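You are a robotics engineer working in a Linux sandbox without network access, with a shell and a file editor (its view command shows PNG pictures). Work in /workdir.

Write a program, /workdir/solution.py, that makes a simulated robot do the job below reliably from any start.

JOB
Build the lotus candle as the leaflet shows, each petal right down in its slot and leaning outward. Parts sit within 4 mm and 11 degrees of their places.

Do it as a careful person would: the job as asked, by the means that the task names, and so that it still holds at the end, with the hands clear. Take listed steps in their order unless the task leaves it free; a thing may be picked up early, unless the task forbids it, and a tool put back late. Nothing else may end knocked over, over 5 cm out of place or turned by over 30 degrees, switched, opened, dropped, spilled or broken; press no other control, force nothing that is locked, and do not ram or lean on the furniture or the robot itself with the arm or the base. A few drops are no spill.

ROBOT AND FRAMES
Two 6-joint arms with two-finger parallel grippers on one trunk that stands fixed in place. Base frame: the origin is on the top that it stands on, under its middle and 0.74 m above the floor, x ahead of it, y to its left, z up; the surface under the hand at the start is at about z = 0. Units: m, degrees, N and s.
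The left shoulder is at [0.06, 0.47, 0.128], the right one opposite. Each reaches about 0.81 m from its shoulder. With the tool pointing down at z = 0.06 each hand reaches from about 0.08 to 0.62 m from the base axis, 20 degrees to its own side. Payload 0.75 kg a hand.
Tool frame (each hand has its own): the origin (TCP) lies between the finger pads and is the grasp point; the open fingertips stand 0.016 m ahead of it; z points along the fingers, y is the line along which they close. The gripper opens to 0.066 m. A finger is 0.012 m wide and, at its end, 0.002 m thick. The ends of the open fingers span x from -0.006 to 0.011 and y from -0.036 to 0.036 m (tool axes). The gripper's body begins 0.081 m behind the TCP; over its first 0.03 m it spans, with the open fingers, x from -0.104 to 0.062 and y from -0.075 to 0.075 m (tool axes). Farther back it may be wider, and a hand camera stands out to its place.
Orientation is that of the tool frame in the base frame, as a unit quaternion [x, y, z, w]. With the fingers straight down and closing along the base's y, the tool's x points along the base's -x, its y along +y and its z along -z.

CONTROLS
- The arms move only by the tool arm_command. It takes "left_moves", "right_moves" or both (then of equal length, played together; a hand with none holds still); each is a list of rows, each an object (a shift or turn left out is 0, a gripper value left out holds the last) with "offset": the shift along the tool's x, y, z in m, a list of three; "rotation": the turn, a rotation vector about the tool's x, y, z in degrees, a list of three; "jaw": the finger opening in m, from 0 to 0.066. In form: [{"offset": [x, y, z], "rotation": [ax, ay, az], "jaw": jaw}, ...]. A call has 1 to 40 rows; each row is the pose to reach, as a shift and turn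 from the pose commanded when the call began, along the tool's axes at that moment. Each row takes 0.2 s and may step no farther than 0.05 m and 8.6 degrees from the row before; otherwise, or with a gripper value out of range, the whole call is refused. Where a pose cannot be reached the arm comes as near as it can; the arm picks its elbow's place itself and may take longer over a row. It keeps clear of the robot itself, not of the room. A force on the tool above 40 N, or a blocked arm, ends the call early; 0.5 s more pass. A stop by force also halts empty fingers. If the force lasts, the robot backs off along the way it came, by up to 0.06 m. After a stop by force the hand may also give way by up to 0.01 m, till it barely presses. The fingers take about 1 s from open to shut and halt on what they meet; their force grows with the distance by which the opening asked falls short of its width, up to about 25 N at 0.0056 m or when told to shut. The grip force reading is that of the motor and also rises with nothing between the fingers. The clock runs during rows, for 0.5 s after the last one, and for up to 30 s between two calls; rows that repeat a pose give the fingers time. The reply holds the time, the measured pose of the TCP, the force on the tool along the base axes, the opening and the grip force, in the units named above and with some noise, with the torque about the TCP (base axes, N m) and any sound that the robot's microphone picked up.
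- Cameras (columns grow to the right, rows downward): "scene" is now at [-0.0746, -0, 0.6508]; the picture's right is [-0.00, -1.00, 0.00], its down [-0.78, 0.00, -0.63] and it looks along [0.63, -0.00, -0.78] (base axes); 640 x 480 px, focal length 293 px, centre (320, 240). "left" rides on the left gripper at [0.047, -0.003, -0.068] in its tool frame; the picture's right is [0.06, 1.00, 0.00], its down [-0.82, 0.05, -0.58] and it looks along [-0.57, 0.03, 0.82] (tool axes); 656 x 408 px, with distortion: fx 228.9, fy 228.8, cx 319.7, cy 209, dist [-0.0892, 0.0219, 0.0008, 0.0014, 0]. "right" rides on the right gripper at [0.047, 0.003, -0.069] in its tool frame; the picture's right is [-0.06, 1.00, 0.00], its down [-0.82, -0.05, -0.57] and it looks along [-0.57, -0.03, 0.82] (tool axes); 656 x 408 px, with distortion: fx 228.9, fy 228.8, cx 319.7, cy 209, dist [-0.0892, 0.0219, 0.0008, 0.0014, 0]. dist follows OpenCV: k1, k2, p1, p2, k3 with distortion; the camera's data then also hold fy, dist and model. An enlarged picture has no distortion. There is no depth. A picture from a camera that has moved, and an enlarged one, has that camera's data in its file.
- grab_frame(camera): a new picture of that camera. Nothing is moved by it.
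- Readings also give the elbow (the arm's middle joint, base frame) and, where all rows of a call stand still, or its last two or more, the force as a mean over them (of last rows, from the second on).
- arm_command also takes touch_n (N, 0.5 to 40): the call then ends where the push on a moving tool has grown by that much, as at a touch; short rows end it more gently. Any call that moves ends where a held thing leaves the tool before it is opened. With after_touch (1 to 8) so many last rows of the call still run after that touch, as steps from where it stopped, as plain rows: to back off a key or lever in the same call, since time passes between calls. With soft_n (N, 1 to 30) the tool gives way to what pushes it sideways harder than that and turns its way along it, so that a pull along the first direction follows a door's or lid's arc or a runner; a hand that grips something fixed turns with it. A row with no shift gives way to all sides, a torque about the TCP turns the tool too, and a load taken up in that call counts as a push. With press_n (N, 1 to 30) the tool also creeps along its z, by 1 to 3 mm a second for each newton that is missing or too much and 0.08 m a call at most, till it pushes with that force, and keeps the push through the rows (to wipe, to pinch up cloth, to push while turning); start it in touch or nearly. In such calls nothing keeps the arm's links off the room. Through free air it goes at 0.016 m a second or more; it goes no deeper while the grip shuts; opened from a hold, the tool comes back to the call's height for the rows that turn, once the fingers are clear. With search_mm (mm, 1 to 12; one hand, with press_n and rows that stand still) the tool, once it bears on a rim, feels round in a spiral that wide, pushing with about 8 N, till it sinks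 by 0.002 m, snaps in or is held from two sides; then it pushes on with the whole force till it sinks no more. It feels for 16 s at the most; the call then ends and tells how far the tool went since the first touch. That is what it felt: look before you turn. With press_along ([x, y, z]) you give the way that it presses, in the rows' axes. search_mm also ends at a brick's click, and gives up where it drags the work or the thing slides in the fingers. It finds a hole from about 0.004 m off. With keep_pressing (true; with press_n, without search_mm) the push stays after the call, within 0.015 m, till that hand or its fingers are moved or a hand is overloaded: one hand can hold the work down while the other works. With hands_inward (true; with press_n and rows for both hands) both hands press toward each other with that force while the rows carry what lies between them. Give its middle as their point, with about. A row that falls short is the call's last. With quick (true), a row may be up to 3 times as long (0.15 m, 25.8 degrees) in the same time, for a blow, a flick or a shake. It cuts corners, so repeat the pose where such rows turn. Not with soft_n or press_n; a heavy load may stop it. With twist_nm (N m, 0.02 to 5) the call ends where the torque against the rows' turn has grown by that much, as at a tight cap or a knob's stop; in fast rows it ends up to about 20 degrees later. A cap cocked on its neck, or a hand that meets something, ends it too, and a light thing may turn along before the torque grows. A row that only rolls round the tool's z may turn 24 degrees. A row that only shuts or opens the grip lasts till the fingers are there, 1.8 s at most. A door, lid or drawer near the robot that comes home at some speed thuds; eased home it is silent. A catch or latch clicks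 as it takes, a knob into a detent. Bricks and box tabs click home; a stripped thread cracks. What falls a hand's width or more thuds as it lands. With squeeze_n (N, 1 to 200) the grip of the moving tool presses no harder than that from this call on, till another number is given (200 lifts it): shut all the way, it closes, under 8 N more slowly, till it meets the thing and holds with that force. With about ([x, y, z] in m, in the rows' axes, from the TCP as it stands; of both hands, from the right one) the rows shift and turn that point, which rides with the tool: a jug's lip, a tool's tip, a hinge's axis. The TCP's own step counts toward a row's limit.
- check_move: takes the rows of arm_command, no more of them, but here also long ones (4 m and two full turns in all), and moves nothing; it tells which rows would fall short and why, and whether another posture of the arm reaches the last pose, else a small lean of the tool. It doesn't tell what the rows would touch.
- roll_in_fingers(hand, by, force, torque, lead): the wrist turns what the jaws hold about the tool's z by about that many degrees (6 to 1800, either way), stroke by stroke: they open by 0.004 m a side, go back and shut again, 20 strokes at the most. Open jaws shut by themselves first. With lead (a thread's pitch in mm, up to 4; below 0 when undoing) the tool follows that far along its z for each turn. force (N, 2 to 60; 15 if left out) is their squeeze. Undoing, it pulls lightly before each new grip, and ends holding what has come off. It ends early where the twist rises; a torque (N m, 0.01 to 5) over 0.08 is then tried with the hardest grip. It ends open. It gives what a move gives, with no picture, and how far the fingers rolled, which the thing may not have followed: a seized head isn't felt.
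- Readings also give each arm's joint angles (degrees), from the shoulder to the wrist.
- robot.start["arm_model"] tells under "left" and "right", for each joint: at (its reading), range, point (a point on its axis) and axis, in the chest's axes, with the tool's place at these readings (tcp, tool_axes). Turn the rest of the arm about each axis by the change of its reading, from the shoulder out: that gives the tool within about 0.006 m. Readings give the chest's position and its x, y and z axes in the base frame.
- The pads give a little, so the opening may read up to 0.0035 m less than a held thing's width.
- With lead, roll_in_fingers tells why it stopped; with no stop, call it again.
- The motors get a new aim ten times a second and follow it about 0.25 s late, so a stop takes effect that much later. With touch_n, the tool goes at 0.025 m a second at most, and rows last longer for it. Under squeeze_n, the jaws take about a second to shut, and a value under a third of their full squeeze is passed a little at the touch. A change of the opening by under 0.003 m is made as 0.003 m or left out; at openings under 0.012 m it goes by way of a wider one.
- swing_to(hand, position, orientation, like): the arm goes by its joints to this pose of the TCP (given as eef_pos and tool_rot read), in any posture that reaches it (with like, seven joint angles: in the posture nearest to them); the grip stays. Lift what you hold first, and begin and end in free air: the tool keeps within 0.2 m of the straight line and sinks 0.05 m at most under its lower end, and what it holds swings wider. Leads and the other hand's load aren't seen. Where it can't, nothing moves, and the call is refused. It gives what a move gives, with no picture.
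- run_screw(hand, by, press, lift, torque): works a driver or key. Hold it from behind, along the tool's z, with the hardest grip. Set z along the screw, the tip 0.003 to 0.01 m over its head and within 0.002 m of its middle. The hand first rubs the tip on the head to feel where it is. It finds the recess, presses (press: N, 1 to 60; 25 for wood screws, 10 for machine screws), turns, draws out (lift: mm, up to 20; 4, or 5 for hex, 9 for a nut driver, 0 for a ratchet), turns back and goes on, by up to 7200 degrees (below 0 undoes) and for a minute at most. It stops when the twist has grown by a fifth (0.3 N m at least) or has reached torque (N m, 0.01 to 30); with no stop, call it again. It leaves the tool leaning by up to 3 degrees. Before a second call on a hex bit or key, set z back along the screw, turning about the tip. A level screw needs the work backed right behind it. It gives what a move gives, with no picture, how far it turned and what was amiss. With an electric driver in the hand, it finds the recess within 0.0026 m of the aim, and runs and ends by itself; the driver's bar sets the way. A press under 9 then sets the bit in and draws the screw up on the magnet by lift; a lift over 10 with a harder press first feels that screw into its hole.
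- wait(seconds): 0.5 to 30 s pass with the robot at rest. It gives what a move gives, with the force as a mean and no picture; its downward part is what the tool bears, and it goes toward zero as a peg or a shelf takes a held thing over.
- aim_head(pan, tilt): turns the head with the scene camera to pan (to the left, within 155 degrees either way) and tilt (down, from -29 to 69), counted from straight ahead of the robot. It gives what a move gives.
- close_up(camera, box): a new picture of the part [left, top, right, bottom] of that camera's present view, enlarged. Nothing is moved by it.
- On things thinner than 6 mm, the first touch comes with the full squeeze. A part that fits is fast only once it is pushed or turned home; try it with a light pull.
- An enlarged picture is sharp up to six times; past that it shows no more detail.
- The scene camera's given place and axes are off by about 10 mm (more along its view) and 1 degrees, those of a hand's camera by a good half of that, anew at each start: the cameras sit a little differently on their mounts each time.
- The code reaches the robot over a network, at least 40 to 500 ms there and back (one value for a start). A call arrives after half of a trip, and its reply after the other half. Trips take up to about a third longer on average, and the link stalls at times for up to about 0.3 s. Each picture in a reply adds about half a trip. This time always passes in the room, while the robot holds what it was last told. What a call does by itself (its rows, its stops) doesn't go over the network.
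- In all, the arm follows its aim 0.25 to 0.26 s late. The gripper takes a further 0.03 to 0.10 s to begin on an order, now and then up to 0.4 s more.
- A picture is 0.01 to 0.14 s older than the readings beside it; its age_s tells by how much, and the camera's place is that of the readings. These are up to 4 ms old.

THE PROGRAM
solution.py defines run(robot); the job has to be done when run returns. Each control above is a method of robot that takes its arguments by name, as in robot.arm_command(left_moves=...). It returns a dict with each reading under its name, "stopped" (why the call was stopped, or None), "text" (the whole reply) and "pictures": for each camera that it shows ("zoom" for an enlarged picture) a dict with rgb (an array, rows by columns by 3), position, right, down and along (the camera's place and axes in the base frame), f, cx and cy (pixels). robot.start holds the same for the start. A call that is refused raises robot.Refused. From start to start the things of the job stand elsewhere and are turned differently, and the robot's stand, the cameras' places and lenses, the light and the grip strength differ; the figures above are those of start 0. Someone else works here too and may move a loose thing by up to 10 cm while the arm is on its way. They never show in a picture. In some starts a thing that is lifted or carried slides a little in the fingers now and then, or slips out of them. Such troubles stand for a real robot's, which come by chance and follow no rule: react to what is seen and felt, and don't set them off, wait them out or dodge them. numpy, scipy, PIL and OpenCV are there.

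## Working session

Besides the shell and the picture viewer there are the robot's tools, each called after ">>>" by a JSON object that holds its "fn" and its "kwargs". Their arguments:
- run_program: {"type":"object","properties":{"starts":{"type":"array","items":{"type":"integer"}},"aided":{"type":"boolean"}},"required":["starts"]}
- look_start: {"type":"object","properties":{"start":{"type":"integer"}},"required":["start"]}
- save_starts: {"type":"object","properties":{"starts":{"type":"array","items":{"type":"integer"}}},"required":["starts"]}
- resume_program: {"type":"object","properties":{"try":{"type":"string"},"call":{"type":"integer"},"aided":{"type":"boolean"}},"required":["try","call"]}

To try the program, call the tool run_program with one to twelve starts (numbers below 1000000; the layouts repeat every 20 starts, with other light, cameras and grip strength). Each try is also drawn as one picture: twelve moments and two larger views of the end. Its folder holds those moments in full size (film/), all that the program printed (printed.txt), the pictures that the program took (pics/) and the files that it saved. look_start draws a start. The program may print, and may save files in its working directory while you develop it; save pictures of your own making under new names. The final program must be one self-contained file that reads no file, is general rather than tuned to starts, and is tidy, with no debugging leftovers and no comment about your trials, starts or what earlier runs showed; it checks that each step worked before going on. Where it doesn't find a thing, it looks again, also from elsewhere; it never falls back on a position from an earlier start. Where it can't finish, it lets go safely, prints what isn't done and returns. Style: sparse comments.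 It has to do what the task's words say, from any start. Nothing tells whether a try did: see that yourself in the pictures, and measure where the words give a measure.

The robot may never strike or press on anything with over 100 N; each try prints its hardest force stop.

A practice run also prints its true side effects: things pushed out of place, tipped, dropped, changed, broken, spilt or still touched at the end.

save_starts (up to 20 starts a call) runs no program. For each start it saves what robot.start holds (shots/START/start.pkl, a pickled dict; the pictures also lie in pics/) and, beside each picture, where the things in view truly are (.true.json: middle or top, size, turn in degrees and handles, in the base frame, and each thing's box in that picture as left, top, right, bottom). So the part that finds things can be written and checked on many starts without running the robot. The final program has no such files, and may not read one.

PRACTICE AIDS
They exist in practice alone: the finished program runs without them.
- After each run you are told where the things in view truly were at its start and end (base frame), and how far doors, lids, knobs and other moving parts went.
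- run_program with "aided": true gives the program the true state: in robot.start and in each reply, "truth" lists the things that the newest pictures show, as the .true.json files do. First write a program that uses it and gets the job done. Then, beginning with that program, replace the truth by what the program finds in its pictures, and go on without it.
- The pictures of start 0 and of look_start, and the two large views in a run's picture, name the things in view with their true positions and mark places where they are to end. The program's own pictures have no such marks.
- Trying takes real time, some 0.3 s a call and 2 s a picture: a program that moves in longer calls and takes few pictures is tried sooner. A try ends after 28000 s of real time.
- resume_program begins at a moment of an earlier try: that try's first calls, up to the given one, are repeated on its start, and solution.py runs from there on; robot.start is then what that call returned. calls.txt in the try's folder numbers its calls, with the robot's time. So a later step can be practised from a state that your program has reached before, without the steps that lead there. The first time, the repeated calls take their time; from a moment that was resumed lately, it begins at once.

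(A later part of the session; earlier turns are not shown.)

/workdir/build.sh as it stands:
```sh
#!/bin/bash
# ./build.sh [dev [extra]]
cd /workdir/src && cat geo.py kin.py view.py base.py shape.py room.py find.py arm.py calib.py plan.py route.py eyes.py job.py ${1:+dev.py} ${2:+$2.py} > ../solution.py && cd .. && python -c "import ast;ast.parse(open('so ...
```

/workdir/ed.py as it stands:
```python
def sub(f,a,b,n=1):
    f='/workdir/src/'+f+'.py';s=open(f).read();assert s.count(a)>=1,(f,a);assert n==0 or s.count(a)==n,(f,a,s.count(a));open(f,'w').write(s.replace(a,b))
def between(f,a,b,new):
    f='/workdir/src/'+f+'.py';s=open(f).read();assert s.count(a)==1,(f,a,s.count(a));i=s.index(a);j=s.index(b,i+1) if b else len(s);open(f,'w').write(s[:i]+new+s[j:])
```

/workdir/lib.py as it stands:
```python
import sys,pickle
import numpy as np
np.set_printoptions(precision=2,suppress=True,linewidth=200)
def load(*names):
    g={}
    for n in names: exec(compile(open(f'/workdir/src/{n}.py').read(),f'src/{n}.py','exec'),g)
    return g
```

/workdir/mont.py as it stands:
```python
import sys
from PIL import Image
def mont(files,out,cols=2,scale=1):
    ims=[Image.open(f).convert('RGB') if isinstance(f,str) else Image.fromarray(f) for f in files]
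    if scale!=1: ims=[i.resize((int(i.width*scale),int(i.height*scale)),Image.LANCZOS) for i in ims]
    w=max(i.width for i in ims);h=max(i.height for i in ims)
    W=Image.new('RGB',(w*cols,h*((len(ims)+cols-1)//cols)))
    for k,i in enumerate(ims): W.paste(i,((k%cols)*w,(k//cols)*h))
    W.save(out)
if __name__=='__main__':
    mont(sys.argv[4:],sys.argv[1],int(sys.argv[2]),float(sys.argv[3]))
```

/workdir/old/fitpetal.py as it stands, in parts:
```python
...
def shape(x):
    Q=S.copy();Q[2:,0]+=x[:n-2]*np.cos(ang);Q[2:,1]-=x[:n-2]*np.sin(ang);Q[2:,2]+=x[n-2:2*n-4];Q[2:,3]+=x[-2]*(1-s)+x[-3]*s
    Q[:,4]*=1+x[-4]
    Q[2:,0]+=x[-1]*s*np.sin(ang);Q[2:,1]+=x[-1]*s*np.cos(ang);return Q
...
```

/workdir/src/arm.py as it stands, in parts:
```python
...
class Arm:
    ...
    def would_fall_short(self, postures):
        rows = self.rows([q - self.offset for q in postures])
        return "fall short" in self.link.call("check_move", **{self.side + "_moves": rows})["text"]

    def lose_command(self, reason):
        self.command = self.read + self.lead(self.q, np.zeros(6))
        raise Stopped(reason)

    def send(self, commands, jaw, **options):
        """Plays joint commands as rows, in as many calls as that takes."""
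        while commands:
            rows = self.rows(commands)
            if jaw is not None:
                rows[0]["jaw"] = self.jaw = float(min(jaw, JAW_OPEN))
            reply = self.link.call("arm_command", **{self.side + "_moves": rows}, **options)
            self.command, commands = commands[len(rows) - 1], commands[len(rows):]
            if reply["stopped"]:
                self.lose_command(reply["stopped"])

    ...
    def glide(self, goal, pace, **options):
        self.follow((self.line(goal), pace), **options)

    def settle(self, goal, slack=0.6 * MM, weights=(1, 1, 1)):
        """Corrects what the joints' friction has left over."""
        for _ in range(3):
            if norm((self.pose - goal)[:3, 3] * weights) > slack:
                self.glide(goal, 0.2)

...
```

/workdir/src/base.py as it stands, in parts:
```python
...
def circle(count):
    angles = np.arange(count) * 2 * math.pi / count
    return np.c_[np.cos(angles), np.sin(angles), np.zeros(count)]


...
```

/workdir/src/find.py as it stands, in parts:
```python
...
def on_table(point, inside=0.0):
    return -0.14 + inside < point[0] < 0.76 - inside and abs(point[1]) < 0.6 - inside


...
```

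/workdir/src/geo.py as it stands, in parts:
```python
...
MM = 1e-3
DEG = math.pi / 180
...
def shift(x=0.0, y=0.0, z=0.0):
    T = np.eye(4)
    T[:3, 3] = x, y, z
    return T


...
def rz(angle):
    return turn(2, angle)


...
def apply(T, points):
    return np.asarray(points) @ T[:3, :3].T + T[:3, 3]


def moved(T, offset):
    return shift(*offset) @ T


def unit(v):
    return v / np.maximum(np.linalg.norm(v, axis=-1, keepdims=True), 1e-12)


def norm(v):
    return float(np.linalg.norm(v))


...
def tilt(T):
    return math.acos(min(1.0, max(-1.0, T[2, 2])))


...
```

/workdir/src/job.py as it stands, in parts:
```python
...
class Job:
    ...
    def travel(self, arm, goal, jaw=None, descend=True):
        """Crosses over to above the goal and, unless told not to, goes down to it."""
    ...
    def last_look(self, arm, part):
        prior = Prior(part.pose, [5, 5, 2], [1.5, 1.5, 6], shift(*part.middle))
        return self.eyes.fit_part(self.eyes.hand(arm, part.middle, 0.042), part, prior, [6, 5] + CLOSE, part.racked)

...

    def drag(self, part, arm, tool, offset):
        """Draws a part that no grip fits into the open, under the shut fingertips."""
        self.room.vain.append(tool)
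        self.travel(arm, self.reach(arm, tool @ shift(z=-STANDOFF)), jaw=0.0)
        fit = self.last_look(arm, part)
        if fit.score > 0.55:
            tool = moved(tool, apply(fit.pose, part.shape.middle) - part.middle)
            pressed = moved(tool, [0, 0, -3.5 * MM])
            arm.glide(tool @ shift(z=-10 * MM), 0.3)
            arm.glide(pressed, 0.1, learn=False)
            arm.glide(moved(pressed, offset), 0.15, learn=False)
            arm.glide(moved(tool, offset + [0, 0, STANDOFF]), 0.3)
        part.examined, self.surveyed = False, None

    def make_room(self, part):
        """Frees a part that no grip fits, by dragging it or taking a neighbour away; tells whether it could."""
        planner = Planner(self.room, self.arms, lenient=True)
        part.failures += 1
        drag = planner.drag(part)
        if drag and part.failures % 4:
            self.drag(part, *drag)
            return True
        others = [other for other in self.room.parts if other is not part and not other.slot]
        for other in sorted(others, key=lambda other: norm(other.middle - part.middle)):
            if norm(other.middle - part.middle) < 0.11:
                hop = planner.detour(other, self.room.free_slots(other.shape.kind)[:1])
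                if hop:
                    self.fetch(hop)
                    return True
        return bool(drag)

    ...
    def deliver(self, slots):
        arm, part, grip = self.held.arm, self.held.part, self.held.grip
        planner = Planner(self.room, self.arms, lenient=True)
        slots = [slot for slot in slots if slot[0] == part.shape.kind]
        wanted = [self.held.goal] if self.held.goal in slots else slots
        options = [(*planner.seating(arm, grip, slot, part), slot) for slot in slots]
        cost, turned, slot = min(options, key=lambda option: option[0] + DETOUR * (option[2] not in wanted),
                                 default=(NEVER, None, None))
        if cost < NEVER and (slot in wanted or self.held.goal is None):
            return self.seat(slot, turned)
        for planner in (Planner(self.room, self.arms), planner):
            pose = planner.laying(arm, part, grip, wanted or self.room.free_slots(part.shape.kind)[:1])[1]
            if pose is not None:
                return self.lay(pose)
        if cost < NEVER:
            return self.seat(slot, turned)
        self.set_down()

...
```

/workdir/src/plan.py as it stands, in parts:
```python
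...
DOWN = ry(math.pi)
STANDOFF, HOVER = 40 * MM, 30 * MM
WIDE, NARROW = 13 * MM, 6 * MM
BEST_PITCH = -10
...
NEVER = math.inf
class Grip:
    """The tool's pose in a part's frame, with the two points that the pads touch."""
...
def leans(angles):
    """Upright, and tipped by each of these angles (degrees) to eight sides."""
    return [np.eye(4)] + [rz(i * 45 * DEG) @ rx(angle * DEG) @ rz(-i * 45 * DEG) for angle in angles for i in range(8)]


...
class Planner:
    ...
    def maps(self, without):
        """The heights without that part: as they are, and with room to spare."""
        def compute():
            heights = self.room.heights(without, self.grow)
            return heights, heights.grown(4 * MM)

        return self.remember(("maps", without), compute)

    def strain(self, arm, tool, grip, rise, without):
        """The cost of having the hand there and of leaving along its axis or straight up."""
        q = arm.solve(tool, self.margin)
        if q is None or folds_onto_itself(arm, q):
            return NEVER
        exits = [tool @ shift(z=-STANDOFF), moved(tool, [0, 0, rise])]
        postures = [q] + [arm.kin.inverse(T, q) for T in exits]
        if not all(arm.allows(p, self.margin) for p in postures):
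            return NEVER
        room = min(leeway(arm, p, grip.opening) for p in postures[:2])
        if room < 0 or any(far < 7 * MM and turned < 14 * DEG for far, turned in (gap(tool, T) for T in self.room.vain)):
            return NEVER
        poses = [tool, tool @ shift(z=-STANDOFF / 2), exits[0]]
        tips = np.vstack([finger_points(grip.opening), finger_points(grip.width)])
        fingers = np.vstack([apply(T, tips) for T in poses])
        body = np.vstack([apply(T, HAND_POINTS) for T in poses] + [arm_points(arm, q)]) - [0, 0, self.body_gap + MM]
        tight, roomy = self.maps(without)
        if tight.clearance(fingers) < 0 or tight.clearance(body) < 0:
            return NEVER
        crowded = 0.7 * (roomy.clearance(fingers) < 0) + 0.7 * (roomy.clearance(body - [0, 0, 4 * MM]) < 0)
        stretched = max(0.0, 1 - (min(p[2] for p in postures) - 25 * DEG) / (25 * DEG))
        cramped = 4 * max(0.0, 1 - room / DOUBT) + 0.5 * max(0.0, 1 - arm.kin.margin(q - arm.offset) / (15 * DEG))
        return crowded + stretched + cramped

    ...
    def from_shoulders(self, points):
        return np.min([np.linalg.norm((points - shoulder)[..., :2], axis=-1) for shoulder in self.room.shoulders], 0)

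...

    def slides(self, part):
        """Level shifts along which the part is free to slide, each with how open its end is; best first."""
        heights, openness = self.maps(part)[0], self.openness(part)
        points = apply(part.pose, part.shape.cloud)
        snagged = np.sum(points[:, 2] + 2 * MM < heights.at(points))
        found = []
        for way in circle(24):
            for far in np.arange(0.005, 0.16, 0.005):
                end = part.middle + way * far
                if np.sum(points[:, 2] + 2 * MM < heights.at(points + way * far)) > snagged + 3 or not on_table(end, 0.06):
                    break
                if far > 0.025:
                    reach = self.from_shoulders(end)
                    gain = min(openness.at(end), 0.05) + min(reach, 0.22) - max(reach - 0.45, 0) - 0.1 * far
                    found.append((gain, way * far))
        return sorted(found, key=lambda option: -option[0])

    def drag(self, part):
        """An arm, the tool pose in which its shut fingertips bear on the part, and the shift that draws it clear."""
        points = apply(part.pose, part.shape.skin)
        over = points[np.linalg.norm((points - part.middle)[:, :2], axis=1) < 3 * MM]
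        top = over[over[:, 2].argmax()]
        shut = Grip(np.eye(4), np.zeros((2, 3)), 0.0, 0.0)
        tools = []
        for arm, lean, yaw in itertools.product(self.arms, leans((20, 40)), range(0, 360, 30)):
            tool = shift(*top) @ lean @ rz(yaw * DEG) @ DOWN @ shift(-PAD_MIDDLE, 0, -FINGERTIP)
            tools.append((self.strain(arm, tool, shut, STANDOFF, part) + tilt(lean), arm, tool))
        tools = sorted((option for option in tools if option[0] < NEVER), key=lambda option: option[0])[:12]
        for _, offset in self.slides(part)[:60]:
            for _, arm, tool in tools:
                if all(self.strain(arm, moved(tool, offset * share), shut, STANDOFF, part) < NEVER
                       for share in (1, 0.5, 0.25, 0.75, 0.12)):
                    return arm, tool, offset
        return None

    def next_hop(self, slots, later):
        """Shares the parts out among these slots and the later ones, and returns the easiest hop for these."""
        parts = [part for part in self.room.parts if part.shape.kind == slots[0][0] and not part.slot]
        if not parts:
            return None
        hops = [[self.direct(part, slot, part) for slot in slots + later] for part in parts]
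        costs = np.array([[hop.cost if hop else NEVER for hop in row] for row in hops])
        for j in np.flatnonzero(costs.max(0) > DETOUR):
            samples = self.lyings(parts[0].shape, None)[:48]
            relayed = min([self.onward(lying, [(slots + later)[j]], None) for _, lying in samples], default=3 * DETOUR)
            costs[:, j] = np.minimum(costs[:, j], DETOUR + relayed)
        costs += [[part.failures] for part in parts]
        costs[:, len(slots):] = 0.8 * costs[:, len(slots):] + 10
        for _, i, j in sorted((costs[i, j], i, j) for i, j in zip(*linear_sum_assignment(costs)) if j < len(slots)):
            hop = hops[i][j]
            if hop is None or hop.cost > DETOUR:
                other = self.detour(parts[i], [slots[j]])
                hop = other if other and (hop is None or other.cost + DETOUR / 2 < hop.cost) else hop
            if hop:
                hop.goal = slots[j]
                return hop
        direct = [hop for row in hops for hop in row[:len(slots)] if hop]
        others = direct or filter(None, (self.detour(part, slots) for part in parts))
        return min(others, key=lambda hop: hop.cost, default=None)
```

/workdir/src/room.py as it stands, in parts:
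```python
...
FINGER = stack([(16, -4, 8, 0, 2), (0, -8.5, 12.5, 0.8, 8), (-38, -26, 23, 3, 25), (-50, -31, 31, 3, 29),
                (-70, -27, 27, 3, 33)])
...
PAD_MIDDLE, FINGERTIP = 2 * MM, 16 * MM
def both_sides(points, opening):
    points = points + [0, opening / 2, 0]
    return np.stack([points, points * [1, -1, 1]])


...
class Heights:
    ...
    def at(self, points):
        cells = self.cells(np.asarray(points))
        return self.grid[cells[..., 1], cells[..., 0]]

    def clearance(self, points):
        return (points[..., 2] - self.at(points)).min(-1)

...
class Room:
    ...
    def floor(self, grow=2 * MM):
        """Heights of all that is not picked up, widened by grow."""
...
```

```bash
cd /workdir; cat ed.py rr.py t13.py; cat src/find.py
```

```text
def sub(f,a,b,n=1):
    f='/workdir/src/'+f+'.py';s=open(f).read();assert s.count(a)>=1,(f,a);assert n==0 or s.count(a)==n,(f,a,s.count(a));open(f,'w').write(s.replace(a,b))
def between(f,a,b,new):
    f='/workdir/src/'+f+'.py';s=open(f).read();assert s.count(a)==1,(f,a,s.count(a));i=s.index(a);j=s.index(b,i+1) if b else len(s);open(f,'w').write(s[:i]+new+s[j:])
# helpers: rebuild room/arms from a logged run
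from lib import *
import glob,collections,time
globals().update(load('geo','kin','view','base','shape','room','find','arm','calib','plan','route','eyes'))
from mont import mont
def getlog(run): return pickle.load(open(glob.glob(f'/workdir/runs/{run}*/log.pkl')[0],'rb'))
def getview(e):
    p=dict(e['p']);p['rgb']=cv2.imdecode(p['rgb'],1)[...,::-1].copy();v=View(p,e['view'],e['cast'])
    if 'covered' in e: v.covered=cv2.imdecode(e['covered'],0)
    return v,p['rgb']
class R: pass
def mkarms(s,d=None):
    r=R();r.start=pickle.load(open(f'/workdir/shots/{s%20}/start.pkl','rb'));link=Link(r);arms=[Arm(link,h) for h in('left','right')]
    if d:
        for a in arms: a.offset,a.mount,a.cast=d['arms'][a.side][:3]
    return arms
def mkroom(e,arms):
    room=Room([a.kin.shoulder*[1,1,0] for a in arms]);room.base,room.racks,room.leaflet=e['base'],list(e['racks']),e['leaflet'];room.clutter=0.
    for k,P,rk,sl,ex in e['parts']:
        p=Part(SHAPES[k],P,rk);p.slot,p.examined=sl,ex;room.parts.append(p)
    return room
def sh(T): return '[%.1f %.1f %.1f|%.1f %.1f %.1f]' % (*(T[:3, 3] * 1e3), *(Rotation.from_matrix(T[:3, :3]).as_euler('ZYX') / DEG))
from rr import *
d=getlog('017_start16');arms=mkarms(16,d);room=mkroom(d['log'][138]['room'],arms)
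p=[p for p in room.parts if p.shape.kind=='pink' and not p.slot][0];print(sh(p.pose))
t0=time.time();pl=Planner(room,arms,True);print([(round(g,3),np.round(o*1e3)) for g,o in pl.slides(p)[:5]]);r=pl.drag(p);print(time.time()-t0)
if r: print(r[0].side,sh(r[1]),r[2],r[0].solve(r[1])/DEG,[leeway(r[0],r[0].solve(moved(r[1],r[2]*s)),0) for s in(0,.25,.5,1)])
d=getlog('017_start10');arms=mkarms(10,d);room=mkroom(d['log'][22]['room'],arms)
room.parts=[p for p in room.parts if p.shape.kind!='pink' or p.middle[1]<-.42 and not p.racked]
p=[p for p in room.parts if p.shape.kind=='pink'][0];print(sh(p.pose))
t0=time.time();pl=Planner(room,arms,True);print(pl.detour(p,[('pink',0)]),[(round(g,3),np.round(o*1e3)) for g,o in pl.slides(p)[:5]]);r=pl.drag(p);print(time.time()-t0)
if r: print(r[0].side,sh(r[1]),r[2],r[0].solve(r[1])/DEG,[leeway(r[0],r[0].solve(moved(r[1],r[2]*s)),0) for s in(0,.25,.5,1)])


# ---------------------------------------------------------------- finding things in pictures

def patches(mask):
    """The mask's connected patches, largest first."""
    count, labels, stats, _ = cv2.connectedComponentsWithStats(mask.astype(np.uint8))
    for label in 1 + np.argsort(-stats[1:, cv2.CC_STAT_AREA])[:60]:
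        x, y, w, h, _ = stats[label]
        yield np.argwhere(labels[y:y + h, x:x + w] == label)[:, ::-1] + [x, y]


def on_table(point, inside=0.0):
    return -0.14 + inside < point[0] < 0.76 - inside and abs(point[1]) < 0.6 - inside


def area_of(view, pixels, z):
    point = view.on_level(pixels.mean(0), z)
    return point, len(pixels) / view.scale(point) ** 2


def spot_base(view):
    """Roughly where the green of the base is, or None."""
    green = cv2.morphologyEx((view.share("green") > 0.6).astype(np.uint8), cv2.MORPH_OPEN, disc(1))
    paler = view.rgb[..., 1] > 60
    for pixels in patches(cv2.morphologyEx(green * paler, cv2.MORPH_CLOSE, disc(int(view.f / 50)))):
        point, area = area_of(view, pixels, 0.035)
        if on_table(point) and 0.003 < area < 0.04:
            return point * [1, 1, 0]
    return None


def fit_base(model, view, guess, turns, reach):
    """The best fit of the base, turned from the guess by one of the angles and shifted by up to reach (mm)."""
    tries = sorted((slide(model, view, guess @ rz(angle * DEG), reach) for angle in turns), key=lambda t: -t[1])
    reaches = [r for r in (8, 6, 6, 5, 4, 3, 2, 1.5, 1, 0.6, 0.4) if r <= reach / 2]
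    return max((align(model, [view], pose, Prior(pose, 20, 6), reaches) for pose, _ in tries[:3]), key=lambda f: f.score)


def level_prior(pose, mm, degrees, frame=None):
    return Prior(pose, [mm, mm, 0.3], [0.2, 0.2, degrees], frame)


def find_racks(view):
    racks = []
    wood = cv2.morphologyEx((view.share("wood") > 0.5).astype(np.uint8), cv2.MORPH_OPEN, disc(2))
    for pixels in patches(wood):
        point, area = area_of(view, pixels, RACK_TOP)
        if on_table(point) and 0.008 < area < 0.07:
            plan = view.on_level(pixels, RACK_TOP)[:, :2] / MM
            centre, _, angle = cv2.minAreaRect(plan.astype(np.float32))
            pose = shift(*np.array(centre) * MM) @ rz(angle * DEG)
            fit = align(RACK, [view], pose, level_prior(pose, 30, 15), [20, 14, 10, 6, 4, 2, 1.5])
            if fit.score > 0.35:
                racks.append(fit.pose)
    return racks


def find_leaflet(view, base):
    pose, score = shift(base[0, 3] + 0.22, base[1, 3]), 0.0
    for step, count, reach in [(6, 6, 160), (2, 3, 25), (0.7, 3, 6)]:
        tries = [slide(LEAFLET, view, pose @ rz(i * step * DEG), reach) for i in range(-count, count + 1)]
        pose, score = max(tries, key=lambda t: t[1])
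    return pose if score > 0.12 else None


def outline_points(shape, view, pose):
    corners = view.project(shape.corners, pose)
    zoom = 60 / max(np.ptp(corners, axis=(0, 1)).max(), 1)
    origin = corners.min((0, 1))
    inner = cv2.erode(shape.draw((corners - origin) * zoom + 2, (65, 65)), disc(1))
    return (np.argwhere(inner)[:, ::-1] - 2) / zoom + origin


def filling(shape, view, pose):
    """The share of the silhouette that has the shape's colour."""
    inside = outline_points(shape, view, pose)
    inside = inside[view.shows(inside)]
    return float(np.mean(view.read(view.share(shape.kind), inside) > 0.4)) if len(inside) > 10 else 0.0


class Finder:
    """Explains the patches of one colour in a view by poses of the shape."""

    cell = 1.5 * MM

    def __init__(self, view, shape, room, known):
        self.view, self.shape, self.room = view, shape, room
        self.floor = room.floor(0.0)
        colour = cv2.morphologyEx((view.share(shape.kind) > 0.5).astype(np.uint8), cv2.MORPH_OPEN, disc(1))
        self.image = colour.astype(np.float32) * 2 - 1
        self.image[view.covered > 0] = 0
        if room.leaflet is not None and apply(inv(room.leaflet), view.pose[:3, 3])[0] < 0:
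            self.image[LEAFLET.mask(view, room.leaflet) > 0] = 0
        for part in known:
            self.explain(part.shape, part.pose, 2.5)

    def explain(self, shape, pose, rim):
        reach = int(rim * MM * self.view.scale(pose[:3, 3]) + 0.5)
        hidden = cv2.dilate(shape.mask(self.view, pose), disc(min(max(reach, 1), 12))) > 0
        self.image[hidden & (self.image > 0)] = 0

    def anchors(self):
        """The thickest points of the unexplained patches, thickest first."""
        depth = cv2.distanceTransform((self.image > 0).astype(np.uint8), cv2.DIST_L2, 3)
        for pixels in patches(self.image > 0):
            point, area = area_of(self.view, pixels, 0.02)
            thick = depth[pixels[:, 1], pixels[:, 0]]
            if on_table(point) and 1.5e-4 < area < 0.012 and thick.max() > 2.5 * MM * self.view.scale(point):
                yield pixels[thick.argmax()].astype(float)

    def families(self, anchor):
        """Groups of trial poses, each with whether it is racked and whether it is free to tilt."""
        shape, point = self.shape, self.view.on_level(anchor, 0.03)
        turned = [rz(angle * DEG) for angle in range(0, 360, 15)]
        for rack in self.room.racks if shape.kind in RINGS else []:
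            if np.abs(apply(inv(rack), point)[:2]).max() < 0.125:
                stands = [rz(heading(rack) + i * 90 * DEG) @ ry(shape.lean) for i in range(4)]
                yield [shape.resting(T, RACK_FLOOR) for T in stands], True, False
        around = self.floor.at(self.view.on_level(anchor, 0.015) + circle(12) * 0.02)
        levels = sorted({float(around.min()), float(min(around.max(), TIERS[-1][1]))})
        yield [shape.resting(T @ ry(pitch), z) for T in turned for pitch in shape.flat for z in levels], False, False
        tips = [rz(2 * math.pi * i / n) @ rx(angle * DEG) @ rz(-2 * math.pi * i / n)
                for angle, n in ((22, 6), (45, 8), (70, 10)) for i in range(n)]
        yield [shape.resting(T @ tip @ ry(pitch), sum(levels) / len(levels))
               for T in turned[::2] for tip in tips for pitch in shape.flat], False, True

    def best_poses(self, anchor, trials, count):
        view, shape = self.view, self.shape
        step = self.cell * view.scale(view.on_level(anchor, 0.02))
        half, play = 38, 14
        line = np.arange(-half - play, half + play + 1) * step
        grid = anchor + np.stack(np.meshgrid(line, line), -1)
        crop = view.read(self.image, grid) * view.shows(grid)
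        ranked = []
        for trial in trials:
            centre = apply(trial, shape.cloud).mean(0)
            pose = moved(trial, view.on_level(anchor, centre[2]) - centre)
            inside = shape.draw((view.project(shape.corners, pose) - anchor) / step + half, (2 * half + 1,) * 2)
            template = 1.5 * inside.astype(np.float32) - 0.5 * cv2.dilate(inside, disc(2)).astype(np.float32)
            _, score, _, place = cv2.minMaxLoc(cv2.matchTemplate(crop, template, cv2.TM_CCORR))
            goal = view.on_level(anchor + (np.array(place) - play) * step, centre[2])
            ranked.append((score, moved(trial, goal - centre)))
        chosen = []
        for _, pose in sorted(ranked, key=lambda t: -t[0]):
            if len(chosen) < count and all(gap(pose, other)[1] > 28 * DEG for other in chosen):
                chosen.append(pose)
        return chosen

    def fit(self, pose, racked, free, views):
        shape = self.shape
        frame = shift(*apply(pose, shape.middle))
        prior = Prior(pose, 12, 20, frame) if free else Prior(pose, [12, 12, 1], [1, 1, 15], frame)
        with shape.above(shape.depth + MM if racked else -1):
            fit = align(shape, views, pose, prior, [8, 6, 4, 3, 2, 1.5, 1, 0.6][0 if free else 2:])
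        fit.score *= np.mean([filling(shape, view, fit.pose) for view in views]) / (0.85 if racked else 1)
        return fit

    def part_at(self, anchor, views, enough):
        """The part that fits best there, and its score."""
        best, top = None, 0.0
        for trials, racked, free in self.families(anchor):
            for pose in self.best_poses(anchor, trials, 1 if racked else 6 if free else 3):
                fit = self.fit(pose, racked, free, views)
                points = apply(fit.pose, self.shape.cloud)
                height = 0.0 if racked else np.percentile(points[:, 2] - self.floor.at(points), 3)
                score = fit.score - 0.05 * free - 20 * max(-height - 3 * MM, 0) - 5 * max(height - 6 * MM, 0)
                if score > top:
                    best, top = Part(self.shape, fit.pose, racked), score
            if top > enough:
                break
        return best, top

    def parts(self):
        found = []
        for _ in range(24):
            anchor = next(self.anchors(), None)
            if anchor is None:
                break
            part, score = self.part_at(anchor, [self.view], 0.72)
            if score > 0.3:
                found.append((part, score))
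                self.explain(part.shape, part.pose, 3)
            reach = int(14 * MM * self.view.scale(self.view.on_level(anchor, 0.02)))
            cv2.circle(self.image, tuple(anchor.astype(int)), reach, 0.0, -1)
        return found
```

```bash
cd /workdir; cat > /tmp/e.py <<'EOF'
import sys; sys.path.insert(0,'/workdir')
from ed import *
between('plan','    def slides(self, part):','    def next_hop','''    def slides(self, part):
        """The best level shift in each direction that the part is free to slide in; most open end first."""
        heights, openness = self.maps(part)[0], self.openness(part)
        points = apply(part.pose, part.shape.cloud)
        snagged = np.sum(points[:, 2] + 2 * MM < heights.at(points))
        found = []
        for way in circle(24):
            ends = []
            for far in np.arange(0.005, 0.16, 0.005):
                end = part.middle + way * far
                if np.sum(points[:, 2] + 2 * MM < heights.at(points + way * far)) > snagged + 3 or not on_table(end, 0.06):
                    break
                reach = self.from_shoulders(end)
                gain = min(openness.at(end), 0.05) + min(reach, 0.22) - max(reach - 0.45, 0) - 0.1 * far
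                ends += [(gain, way * far)] * int(far > 0.02)
            found += sorted(ends, key=lambda option: -option[0])[:1]
        return [offset for _, offset in sorted(found, key=lambda option: -option[0])]

    def push(self, part):
        """An arm, the tool pose with its fingertips behind the part, and the shift that pushes the part clear."""
        points = apply(part.pose, part.shape.cloud) - part.middle * [1, 1, 0]
        fork = Grip(np.eye(4), np.zeros((2, 3)), 0.0, FORK)
        tips = both_sides(FINGER[0], FORK).reshape(-1, 3)
        arms = [arm for arm in self.arms if norm(part.middle - arm.kin.shoulder) < 0.68]
        for offset in self.slides(part):
            way = unit(offset)
            lane = points[np.abs(np.cross(points, way)[:, 2]) < FORK]
            options = []
            for arm, lean, yaw in itertools.product(arms, leans((20, 40)), range(0, 360, 30)):
                tool = lean @ rz(yaw * DEG) @ DOWN @ shift(-PAD_MIDDLE, 0, -FINGERTIP)
                back = (lane @ way).min() - (apply(tool, tips) @ way).max() - 7 * MM
                tool = moved(tool, part.middle * [1, 1, 0] + way * back)
                tool = moved(tool, [0, 0, 2 * MM - self.floor.clearance(apply(tool, tips))])
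                if apply(tool, tips)[:, 2].min() < lane[:, 2].max() - 1.5 * MM:
                    cost = self.strain(arm, tool, fork, STANDOFF, None) + tilt(lean) + abs(tool[:3, 1] @ way)
                    options += [(cost, arm, tool)] * (cost < NEVER)
            best = None
            for cost, arm, tool in sorted(options, key=lambda option: option[0])[:16]:
                steps = np.arange(0.01, norm(offset) + 0.012, 0.01)
                free = list(itertools.takewhile(
                    lambda far: self.strain(arm, moved(tool, way * far), fork, STANDOFF, part) < NEVER, steps))
                if len(free) > 2 and (best is None or free[-1] > norm(best[2]) + 0.025):
                    best = arm, tool, way * free[-1]
            if best:
                return best
        return None

''')
sub('plan','WIDE, NARROW = 13 * MM, 6 * MM','WIDE, NARROW, FORK = 13 * MM, 6 * MM, 13 * MM')
sub('plan','if room < 0 or any','if room < 4 * MM or any')
between('job','    def drag(self','    def make_room','''    def push(self, part, arm, tool, offset):
        """Pushes a part that no grip fits into the open."""
        self.room.vain.append(tool)
        postures = [self.reach(arm, T) for T in (tool @ shift(z=-STANDOFF), tool, moved(tool, offset))]
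        self.travel(arm, postures[0], jaw=FORK, descend=False)
        if arm.would_fall_short(postures):
            return
        self.travel(arm, postures[0])
        fit = self.last_look(arm, part)
        if fit.score > 0.55:
            tool = moved(tool, apply(fit.pose, part.shape.middle) - part.middle)
        part.examined, self.surveyed = False, None
        arm.glide(tool, 0.2)
        arm.settle(tool, MM)
        arm.glide(moved(tool, offset), 0.12, learn=False)
        arm.glide(moved(tool, offset - 6 * MM * unit(offset)), 0.2)
        arm.glide(moved(arm.pose, [0, 0, STANDOFF]), 0.3)

''')
sub('job','''        drag = planner.drag(part)
        if drag and part.failures % 4:
            self.drag(part, *drag)''','''        push = planner.push(part)
        if push and part.failures % 4:
            self.push(part, *push)''')
sub('job','return bool(drag)','return bool(push)')
sub('job','by dragging it or','by pushing it or')
sub('dev',"'drag'","'push'")
sub('arm','''            if reply["stopped"]:
                self.lose_command(reply["stopped"])''','''            if reply["stopped"] or "out of reach" in reply["text"]:
                self.lose_command(reply["stopped"] or f"the {self.side} arm fell short")''')
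EOF
python /tmp/e.py; sed -i 's/pl.drag(p)/pl.push(p)/; s/\[(round(g,3),np.round(o\*1e3)) for g,o in pl.slides(p)\[:5\]\]/[np.round(o*1e3) for o in pl.slides(p)]/' t13.py; python t13.py
```

```text
[212.2 -442.7 2.0|-112.4 67.9 -0.6]
[array([ 16., -58.,   0.]), array([-40., 150.,   0.]), array([ -0., -60.,   0.]), array([ 0., 95.,  0.]), array([-16., -58.,   0.]), array([-13., -22.,   0.]), array([-12.,  22.,   0.])]Traceback (most recent call last):
  File "/workdir/t13.py", line 4, in <module>
    t0=time.time();pl=Planner(room,arms,True);print([np.round(o*1e3) for o in pl.slides(p)]);r=pl.push(p);print(time.time()-t0)
                                                                                               ~~~~~~~^^^
  File "src/plan.py", line 316, in push
    options += [(cost, arm, tool)] * (cost < NEVER)
               ~~~~~~~~~~~~~~~~~~~~^~~~~~~~~~~~~~~~
TypeError: can't multiply sequence by non-int of type 'numpy.bool'
```

```bash
cd /workdir; cat > /tmp/e.py <<'EOF'
import sys; sys.path.insert(0,'/workdir')
from ed import *
sub('plan','''                    options += [(cost, arm, tool)] * (cost < NEVER)
''','''                    if cost < NEVER:
                        options.append((cost, arm, tool))
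''')
sub('plan','''                ends += [(gain, way * far)] * int(far > 0.02)
''','''                if far > 0.02:
                    ends.append((gain, way * far))
''')
EOF
python /tmp/e.py; python t13.py
```

```text
[212.2 -442.7 2.0|-112.4 67.9 -0.6]
[array([ 16., -58.,   0.]), array([-40., 150.,   0.]), array([ -0., -60.,   0.]), array([ 0., 95.,  0.]), array([-16., -58.,   0.]), array([-13., -22.,   0.]), array([-12.,  22.,   0.])]
0.988062858581543
right [191.6 -429.2 20.1|178.2 -14.0 -165.6] [ 0.02 -0.07  0.  ] [ 26.34 -10.57 149.45  -7.24  60.34  30.99] [np.float64(0.020833904983954404), np.float64(0.018987040602972946), np.float64(0.01930526862628533), np.float64(0.021746582768085526)]
[206.9 -428.2 -2.2|89.6 -43.3 47.9]
None [array([-38., 140.,   0.]), array([  0., 105.,   0.]), array([  -0., -100.,    0.]), array([-77., 134.,   0.]), array([-19., -72.,   0.]), array([-28.,  28.,   0.]), array([-26.,  15.,   0.]), array([-24.,   6.,   0.]), array([-25.,   0.,   0.]), array([-24.,  -6.,   0.]), array([-22., -12.,   0.]), array([-13., -22.,   0.]), array([-18., -18.,   0.])]
2.918006658554077
right [245.9 -464.2 39.5|-120.9 5.1 160.6] [-0.04  0.14  0.  ] [-10.28  -7.51 140.87  12.54  63.85 -77.52] [np.float64(0.05543152415120561), np.float64(0.050733893095339155), np.float64(0.05393507659215116), np.float64(0.05939105954321622)]
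```

```bash
cd /workdir; ./build.sh dev
```

```text
2491 solution.py
```

>>> {"fn": "run_program", "kwargs": {"starts": [16,3,18,1]}}

```text
start 16: the program ran to its end; ended at 1292 s after 605 calls; force stops 0; side effects: none; picture: runs/021_start16/film.png
truly, at the start (base frame, m): lotus base middle [0.35, -0.088, 0.026], turned -99.0 degrees; lotus petal middle [0.221, 0.233, 0.035], turned -75.0 degrees; lotus petal middle [0.239, 0.166, 0.035], turned -75.0 degrees; lotus petal middle [0.258, 0.098, 0.035], turned -75.0 degrees; lotus petal middle [0.288, 0.252, 0.035], turned -75.0 degrees; lotus petal middle [0.307, 0.184, 0.035], turned -75.0 degrees; lotus petal middle [0.325, 0.117, 0.035], turned -75.0 degrees; lotus petal middle [0.569, 0.14, 0.002], turned -134.0 degrees; lotus petal middle [0.388, 0.153, 0.035], turned -75.0 degrees; lotus petal middle [0.243, -0.302, 0.039], turned -86.0 degrees; lotus petal middle [0.248, -0.372, 0.039], turned -86.0 degrees; lotus petal middle [0.195, -0.476, 0.002], turned 158.0 degrees; lotus petal middle [0.313, -0.297, 0.039], turned -86.0 degrees; lotus petal middle [0.318, -0.367, 0.039], turned -86.0 degrees; lotus petal middle [0.322, -0.437, 0.039], turned -86.0 degrees; lotus petal middle [0.376, -0.284, 0.038], turned -86.0 degrees
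truly, at the end (base frame, m): lotus base middle [0.35, -0.088, 0.026], turned -99.0 degrees; lotus petal middle [0.397, -0.013, 0.04], turned -32.0 degrees; lotus petal middle [0.263, -0.109, 0.04], turned 103.0 degrees; lotus petal middle [0.371, -0.176, 0.04], turned -167.0 degrees; lotus petal middle [0.426, -0.136, 0.04], turned -122.0 degrees; lotus petal middle [0.329, -0.001, 0.04], turned 13.0 degrees; lotus petal middle [0.437, -0.068, 0.04], turned -77.0 degrees; lotus petal middle [0.303, -0.164, 0.04], turned 148.0 degrees; lotus petal middle [0.274, -0.042, 0.04], turned 58.0 degrees; lotus petal middle [0.291, -0.079, 0.057], turned 81.0 degrees; lotus petal middle [0.388, -0.042, 0.057], turned -39.0 degrees; lotus petal middle [0.409, -0.099, 0.057], turned -99.0 degrees; lotus petal middle [0.329, -0.032, 0.057], turned 21.0 degrees; lotus petal middle [0.371, -0.145, 0.057], turned -159.0 degrees; lotus petal middle [0.312, -0.135, 0.057], turned 141.0 degrees; lotus petal middle [0.376, -0.069, 0.069], turned -54.0 degrees
Trouble: the left arm cannot go straight there
The lotus candle is built.
time 1288 calls 605 seated 19

start 3: the program ran to its end; ended at 1219 s after 674 calls; force stops 0; side effects: none; picture: runs/021_start3/film.png
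truly, at the start (base frame, m): lotus base middle [0.287, -0.074, 0.026], turned -88.0 degrees; lotus petal middle [0.231, 0.26, 0.035], turned -86.0 degrees; lotus petal middle [0.236, 0.191, 0.035], turned -86.0 degrees; lotus petal middle [0.241, 0.121, 0.035], turned -86.0 degrees; lotus petal middle [0.132, 0.338, 0.002], turned -32.0 degrees; lotus petal middle [0.306, 0.196, 0.035], turned -86.0 degrees; lotus petal middle [0.311, 0.126, 0.035], turned -86.0 degrees; lotus petal middle [0.277, 0.429, 0.002], turned 41.0 degrees; lotus petal middle [0.38, 0.148, 0.035], turned -86.0 degrees; lotus petal middle [0.215, -0.245, 0.021], turned -91.0 degrees; lotus petal middle [0.239, -0.319, 0.039], turned -90.0 degrees; lotus petal middle [0.239, -0.389, 0.039], turned -90.0 degrees; lotus petal middle [0.31, -0.249, 0.039], turned -90.0 degrees; lotus petal middle [0.309, -0.319, 0.039], turned -90.0 degrees; lotus petal middle [0.309, -0.389, 0.039], turned -90.0 degrees; lotus petal middle [0.373, -0.241, 0.038], turned -90.0 degrees
truly, at the end (base frame, m): lotus base middle [0.287, -0.074, 0.026], turned -88.0 degrees; lotus petal middle [0.249, 0.007, 0.04], turned 25.0 degrees; lotus petal middle [0.318, 0.01, 0.04], turned -20.0 degrees; lotus petal middle [0.202, -0.043, 0.04], turned 70.0 degrees; lotus petal middle [0.371, -0.105, 0.04], turned -110.0 degrees; lotus petal middle [0.368, -0.037, 0.04], turned -65.0 degrees; lotus petal middle [0.256, -0.158, 0.04], turned 160.0 degrees; lotus petal middle [0.325, -0.155, 0.04], turned -155.0 degrees; lotus petal middle [0.206, -0.112, 0.04], turned 115.0 degrees; lotus petal middle [0.319, -0.124, 0.057], turned -148.0 degrees; lotus petal middle [0.315, -0.021, 0.057], turned -28.0 degrees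; lotus petal middle [0.227, -0.077, 0.057], turned 92.0 degrees; lotus petal middle [0.347, -0.071, 0.057], turned -88.0 degrees; lotus petal middle [0.254, -0.024, 0.057], turned 32.0 degrees; lotus petal middle [0.259, -0.127, 0.057], turned 152.0 degrees; lotus petal middle [0.309, -0.05, 0.069], turned -43.0 degrees
Trouble: the blue petal does not go into its slot
Trouble: no pink petal where one was seen
Trouble: no pink petal where one was seen
Trouble: no pink petal where one was seen
Trouble: no pink petal where one was seen
Trouble: no pink petal where one was seen
Trouble: no pink petal where one was seen
Trouble: no pink petal where one was seen
Trouble: no pink petal where one was seen
The lotus candle is built.
time 1217 calls 674 seated 19

start 18: the program ran to its end; ended at 1042 s after 505 calls; force stops 0; side effects: none; picture: runs/021_start18/film.png
truly, at the start (base frame, m): lotus base middle [0.34, -0.114, 0.026], turned -97.0 degrees; lotus petal middle [0.165, 0.225, 0.017], turned -76.0 degrees; lotus petal middle [0.242, 0.184, 0.035], turned -61.0 degrees; lotus petal middle [0.277, 0.123, 0.035], turned -61.0 degrees; lotus petal middle [0.266, 0.329, 0.016], turned 165.0 degrees; lotus petal middle [0.303, 0.218, 0.035], turned -61.0 degrees; lotus petal middle [0.338, 0.157, 0.035], turned -61.0 degrees; lotus petal middle [0.548, 0.183, 0.002], turned -173.0 degrees; lotus petal middle [0.39, 0.207, 0.035], turned -61.0 degrees; lotus petal middle [0.253, -0.336, 0.039], turned -92.0 degrees; lotus petal middle [0.25, -0.406, 0.039], turned -92.0 degrees; lotus petal middle [0.247, -0.476, 0.039], turned -92.0 degrees; lotus petal middle [0.323, -0.339, 0.039], turned -92.0 degrees; lotus petal middle [0.32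, -0.409, 0.039], turned -92.0 degrees; lotus petal middle [0.277, -0.549, 0.002], turned -177.0 degrees; lotus petal middle [0.386, -0.333, 0.038], turned -92.0 degrees
truly, at the end (base frame, m): lotus base middle [0.341, -0.114, 0.026], turned -97.0 degrees; lotus petal middle [0.418, -0.158, 0.04], turned -120.0 degrees; lotus petal middle [0.254, -0.137, 0.04], turned 105.0 degrees; lotus petal middle [0.365, -0.2, 0.04], turned -165.0 degrees; lotus petal middle [0.297, -0.192, 0.04], turned 150.0 degrees; lotus petal middle [0.317, -0.028, 0.04], turned 15.0 degrees; lotus petal middle [0.427, -0.09, 0.04], turned -75.0 degrees; lotus petal middle [0.385, -0.036, 0.04], turned -30.0 degrees; lotus petal middle [0.263, -0.07, 0.04], turned 60.0 degrees; lotus petal middle [0.364, -0.169, 0.057], turned -157.0 degrees; lotus petal middle [0.281, -0.106, 0.057], turned 83.0 degrees; lotus petal middle [0.304, -0.162, 0.057], turned 143.0 degrees; lotus petal middle [0.377, -0.066, 0.057], turned -37.0 degrees; lotus petal middle [0.4, -0.122, 0.057], turned -97.0 degrees; lotus petal middle [0.317, -0.059, 0.057], turned 23.0 degrees; lotus petal middle [0.366, -0.094, 0.069], turned -52.0 degrees
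The blue petal is not as expected; looking again.
The lotus candle is built.
time 1040 calls 505 seated 19

start 1: the program ran to its end; ended at 908 s after 493 calls; force stops 0; side effects: none; picture: runs/021_start1/film.png
truly, at the start (base frame, m): lotus base middle [0.286, 0.048, 0.026], turned -81.0 degrees; lotus petal middle [0.233, 0.366, 0.035], turned -90.0 degrees; lotus petal middle [0.233, 0.296, 0.035], turned -90.0 degrees; lotus petal middle [0.232, 0.226, 0.035], turned -90.0 degrees; lotus petal middle [0.288, 0.437, 0.002], turned 177.0 degrees; lotus petal middle [0.303, 0.296, 0.035], turned -90.0 degrees; lotus petal middle [0.302, 0.226, 0.035], turned -90.0 degrees; lotus petal middle [0.463, 0.396, 0.002], turned -161.0 degrees; lotus petal middle [0.372, 0.243, 0.035], turned -90.0 degrees; lotus petal middle [0.138, -0.207, 0.039], turned -71.0 degrees; lotus petal middle [0.16, -0.274, 0.039], turned -71.0 degrees; lotus petal middle [0.183, -0.34, 0.039], turned -71.0 degrees; lotus petal middle [0.204, -0.185, 0.039], turned -71.0 degrees; lotus petal middle [0.227, -0.251, 0.039], turned -71.0 degrees; lotus petal middle [0.249, -0.317, 0.039], turned -71.0 degrees; lotus petal middle [0.261, -0.156, 0.038], turned -71.0 degrees
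truly, at the end (base frame, m): lotus base middle [0.286, 0.048, 0.026], turned -81.0 degrees; lotus petal middle [0.307, 0.135, 0.04], turned -13.0 degrees; lotus petal middle [0.334, -0.028, 0.04], turned -148.0 degrees; lotus petal middle [0.21, 0.001, 0.04], turned 122.0 degrees; lotus petal middle [0.266, -0.039, 0.04], turned 167.0 degrees; lotus petal middle [0.239, 0.124, 0.04], turned 32.0 degrees; lotus petal middle [0.199, 0.068, 0.04], turned 77.0 degrees; lotus petal middle [0.373, 0.028, 0.04], turned -103.0 degrees; lotus petal middle [0.362, 0.096, 0.04], turned -58.0 degrees; lotus petal middle [0.227, 0.039, 0.057], turned 99.0 degrees; lotus petal middle [0.307, 0.104, 0.057], turned -21.0 degrees; lotus petal middle [0.324, 0.002, 0.057], turned -141.0 degrees; lotus petal middle [0.265, -0.008, 0.057], turned 159.0 degrees; lotus petal middle [0.346, 0.058, 0.057], turned -81.0 degrees; lotus petal middle [0.248, 0.094, 0.057], turned 39.0 degrees; lotus petal middle [0.26, 0.068, 0.069], turned 54.0 degrees
The lotus candle is built.
time 906 calls 493 seated 19
```

```bash
cd /workdir; ls runs/021_start16 runs/021_start16/film; grep -n -v "^ *[0-9.]* #[0-9]*   v" runs/021_start3/dev.txt | grep -v "jaw\|sits True\|is seated" | cut -c1-260 | head -120
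```

```text
runs/021_start16:
calls.txt
dev.txt
film
film.png
log.pkl
pics
printed.txt
solution.py

runs/021_start16/film:
00_0s.png
01_41s.png
02_88s.png
03_122s.png
04_208s.png
05_303s.png
06_418s.png
07_579s.png
08_800s.png
09_937s.png
10_1102s.png
11_1292s.png
17: 103.5 #50 calibrated True [288.1 -73.0 0.0|2.7 0.0 0.0]
19: 103.5 #55 survey 2s v21 2 blR(229,261) blR(305,196) blR(379,149) blR(235,191) blR(240,121) blR(310,126) blL(272,434) blL(134,342) piR(239,-318) piR(239,-388) piR(310,-248) piR(310,-318) piR(309,-388) piL(221,-245) whR(374,-239) whR(374,-292) whR(373,-345) 
20: 103.5 #55 examine 
21: 118.9 #59    part_at 0.66
22: 118.9 #59    part_at 0.65
23: 118.9 #59 identify 2s [22, 23] ('[303.8 405.7 1.6|132.0 53.0 0.8]', False)
24: 118.9 #59 examine 
25: 131.2 #63    part_at 0.83
26: 131.2 #63 identify 1s [24, 25] ('[117.2 311.3 1.8|60.2 53.0 3.2]', False)
27: 131.2 #63 plan 8s left R [209.9 259.6 7.8|4.3 3.2 -0.4]->('blue', 2) p-10 k0.3 c0.5 open13
30: 153.0 #69   glide miss [-1.5  0.3 -2. ]
31: 153.0 #69 seat ('blue', 2)
41: 175.6 #82   glide miss [-0.7 -0.1 -2.9]
45: 175.6 #83 plan 7s left R [285.2 195.1 8.0|4.9 3.5 -0.1]->('blue', 0) p-10 k0.6 c0.7 open13
48: 198.8 #89 seat ('blue', 0)
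53: 210.2 #97   glide miss [-0.7  0.6 -3.4]
54: 211.5 #98   glide miss [-0.9  0.8 -2.6]
60: 220.4 #105   glide miss [-1.5 -0.9 -2.3]
64: 220.4 #106 plan 5s left R [359.2 148.2 8.1|4.5 3.5 -0.0]->('blue', 4) p-20 k0.6 c0.8 open13
67: 234.8 #111 seat ('blue', 4)
72: 248.7 #118   glide miss [0.5 0.4 2.1]
78: 257.8 #125   glide miss [0.9 0.  3. ]
82: 257.8 #126 plan 7s left L [303.8 405.7 1.6|132.0 53.0 0.8]->('blue', 6) p-40 k0.3 c2.1 open13
86: 286.3 #136 seat ('blue', 6)
92: 301.7 #145   glide miss [-1.6 -0.2 -2.2]
93: 303.0 #146   glide miss [-0.3 -1.7  3.1]
94: 304.3 #147   glide miss [-0.2 -1.9  3.1]
97: 305.9 #149   glide miss [-0.6 -0.1 -4.4]
98: 307.2 #150   glide miss [-0.7  0.4 -4.4]
99: 308.5 #151   glide miss [-0.4 -0.9 -2.1]
100: 309.9 #152   glide miss [-1.8  0.8 -0.9]
103: 312.8 #155   glide miss [-1.4  0.2 -2. ]
106: 316.9 #158   glide miss [0.3 0.  3.1]
108: 316.9 #159   sits False [-0.6 0.3 2.0|0.1 0.9 0.0]
109: 319.1 #160   glide miss [-0.  -0.1  3.1]
112: 321.1 #162   glide miss [-2.9 -0.5 -1.4]
113: 325.0 #165   glide miss [-0.2 -0.1 -2.4]
117: 331.1 #169   glide miss [-2.2 -0.7  0.8]
121: 331.1 #170 plan 6s left R [215.3 189.6 7.9|5.0 3.4 -0.2]->('blue', 1) p0 k0.0 c0.1 open13
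123: 346.4 #174   glide miss [ 0.1 -0.8  2.1]
125: 352.6 #178   glide miss [ 1.3 -0.1  2.1]
126: 352.6 #178 seat ('blue', 1)
131: 361.7 #184   glide miss [-0.  -0.1 -4.4]
138: 371.8 #192 plan 5s left R [220.8 119.9 8.0|4.5 3.4 -0.1]->('blue', 3) p0 k0.0 c0.1 open13
141: 389.3 #198 seat ('blue', 3)
146: 404.0 #205   glide miss [-0.7 -0.3 10.1]
148: 404.0 #206   sits False [-1.0 0.4 9.6|0.1 2.7 0.7]
153: 414.8 #214   glide miss [ 0.2 -0.3 10.4]
155: 414.8 #215   sits False [-0.6 0.4 9.1|0.1 0.3 -0.1]
158: 420.0 #218   glide miss [-0.4 -0.5 10. ]
160: 420.0 #219   sits False [-1.0 0.8 9.3|0.4 1.8 0.3]
161: 424.1 #221 >> Trouble: the blue petal does not go into its slot
162: 424.1 #221 recover 
163: 427.1 #223 seat ('blue', 3)
168: 433.7 #229   glide miss [-0.8 -2.1  1.8]
171: 443.0 #236   glide miss [-0.3  0.2  9.5]
173: 443.0 #237   sits False [0.0 -0.3 8.3|-0.1 0.7 0.5]
179: 451.5 #243   glide miss [0.4 0.6 2.2]
181: 451.5 #244   sits False [0.3 -0.9 -2.2|0.2 3.4 0.2]
183: 461.3 #253 survey 3s v86 2 blR(310,127) blL(138,344) blL(205,-43) piR(239,-318) piR(239,-388) piR(310,-248) piR(310,-318) piR(309,-388) piL(221,-245) whR(374,-239) whR(373,-345) whR(374,-292) whR(373,-397) waL(134,-73) seated 5
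184: 461.3 #253 examine 
185: 474.4 #257    part_at 0.64
186: 474.4 #257    part_at 0.64
187: 474.4 #257 identify 2s [87, 88] ('[223.1 -50.0 13.7|160.8 2.4 -0.3]', False)
189: 474.4 #257 plan 2s left R [290.1 126.0 8.1|4.5 3.5 -0.0]->('blue', 5) p-30 k0.0 c1.1 open13
192: 496.1 #264 seat ('blue', 5)
197: 507.1 #270   glide miss [-0.5  0.2 -5.8]
198: 508.4 #271   glide miss [-0.6  0.3 -2.8]
199: 509.7 #272   glide miss [-0.4 -1.6  6.7]
200: 511.0 #273   glide miss [ 0.6 -1.6  4.6]
203: 512.7 #275   glide miss [ 1.  -0.7  3.4]
209: 521.8 #282   glide miss [ 0.4  0.9 -2.8]
213: 521.8 #283 plan 6s left L [117.2 311.3 1.8|60.2 53.0 3.2]->('table', ('blue', 7)) p-90 k1.0 c2.1 open13
217: 540.8 #289 lay [60.4 183.9 2.5|-60.0 53.9 -0.0]
220: 559.1 #294   glide miss [ 0.1 -1.9  1.2]
221: 559.1 #294 plan 0s right L [60.4 183.9 2.0|-60.0 53.9 -0.0]->('blue', 7) p-20 k0.0 c0.1 open13
223: 576.5 #299 plan 0s right L [56.4 182.2 1.6|-59.8 53.2 -0.6]->('blue', 7) p-20 k0.3 c0.7 open13
226: 588.7 #305   glide miss [ 0.1 -0.5 -2.3]
228: 588.7 #306 seat ('blue', 7)
236: 605.7 #317   glide miss [-0.   2.1  1. ]
241: 611.4 #326 survey 1s v110 2 piR(239,-318) piR(239,-388) piR(310,-248) piR(310,-318) piR(309,-388) piL(221,-245) whR(374,-239) whR(373,-345) whR(374,-292) whR(373,-397) waL(134,-73) seated 8
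242: 611.4 #326 examine 
243: 624.5 #330    part_at 0.44
244: 624.5 #330    part_at 0.43
245: 624.5 #330 identify 1s [111, 112] None
246: 624.5 #330 >> Trouble: no pink petal where one was seen
247: 624.5 #330 recover 
249: 635.2 #340 survey 1s v115 2 piR(239,-388) piR(239,-318) piR(310,-248) piR(309,-388) piR(310,-318) piL(221,-245) whR(374,-239) whR(374,-292) whR(373,-345) whR(373,-397) waL(134,-73) seated 8
250: 635.2 #340 examine 
251: 648.0 #344    part_at 0.43
252: 648.0 #344    part_at 0.41
253: 648.0 #344 identify 2s [116, 117] None
254: 648.0 #344 >> Trouble: no pink petal where one was seen
255: 648.0 #344 recover 
257: 659.6 #354 survey 1s v120 2 piR(239,-318) piR(239,-388) piR(310,-248) piR(310,-318) piR(309,-388) piL(221,-245) whR(374,-239) whR(373,-345) whR(374,-292) whR(373,-397) waL(134,-73) seated 8
258: 659.6 #354 examine 
259: 672.1 #358    part_at 0.43
260: 672.1 #358    part_at 0.42
261: 672.1 #358 identify 2s [121, 122] None
262: 672.1 #358 >> Trouble: no pink petal where one was seen
263: 672.1 #358 recover 
265: 683.5 #368 survey 1s v125 2 piR(239,-318) piR(239,-388) piR(310,-248) piR(310,-318) piR(309,-388) piL(221,-245) whR(374,-239) whR(373,-345) whR(374,-292) whR(373,-397) waL(134,-73) seated 8
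266: 683.5 #368 examine 
267: 696.2 #372    part_at 0.41
268: 696.2 #372    part_at 0.41
269: 696.2 #372 identify 2s [126, 127] None
270: 696.2 #372 >> Trouble: no pink petal where one was seen
271: 696.2 #372 recover 
273: 707.9 #382 survey 2s v130 2 piR(239,-318) piR(239,-388) piR(310,-248) piR(310,-318) piR(309,-388) piL(221,-245) whR(374,-239) whR(374,-292) whR(373,-345) whR(373,-397) waL(134,-73) seated 8
274: 707.9 #382 examine 
275: 721.4 #386    part_at 0.41
276: 721.4 #386    part_at 0.39
277: 721.4 #386 identify 2s [131, 132] None
278: 721.4 #386 >> Trouble: no pink petal where one was seen
279: 721.4 #386 recover 
281: 733.1 #396 survey 1s v135 2 piR(239,-318) piR(239,-388) piR(310,-248) piR(310,-318) piR(309,-388) piL(221,-245) whR(374,-239) whR(374,-292) whR(373,-345) whR(373,-397) waL(134,-73) seated 8
282: 733.1 #396 examine 
283: 745.8 #400    part_at 0.42
284: 745.8 #400    part_at 0.42
285: 745.8 #400 identify 3s [136, 137] None
```

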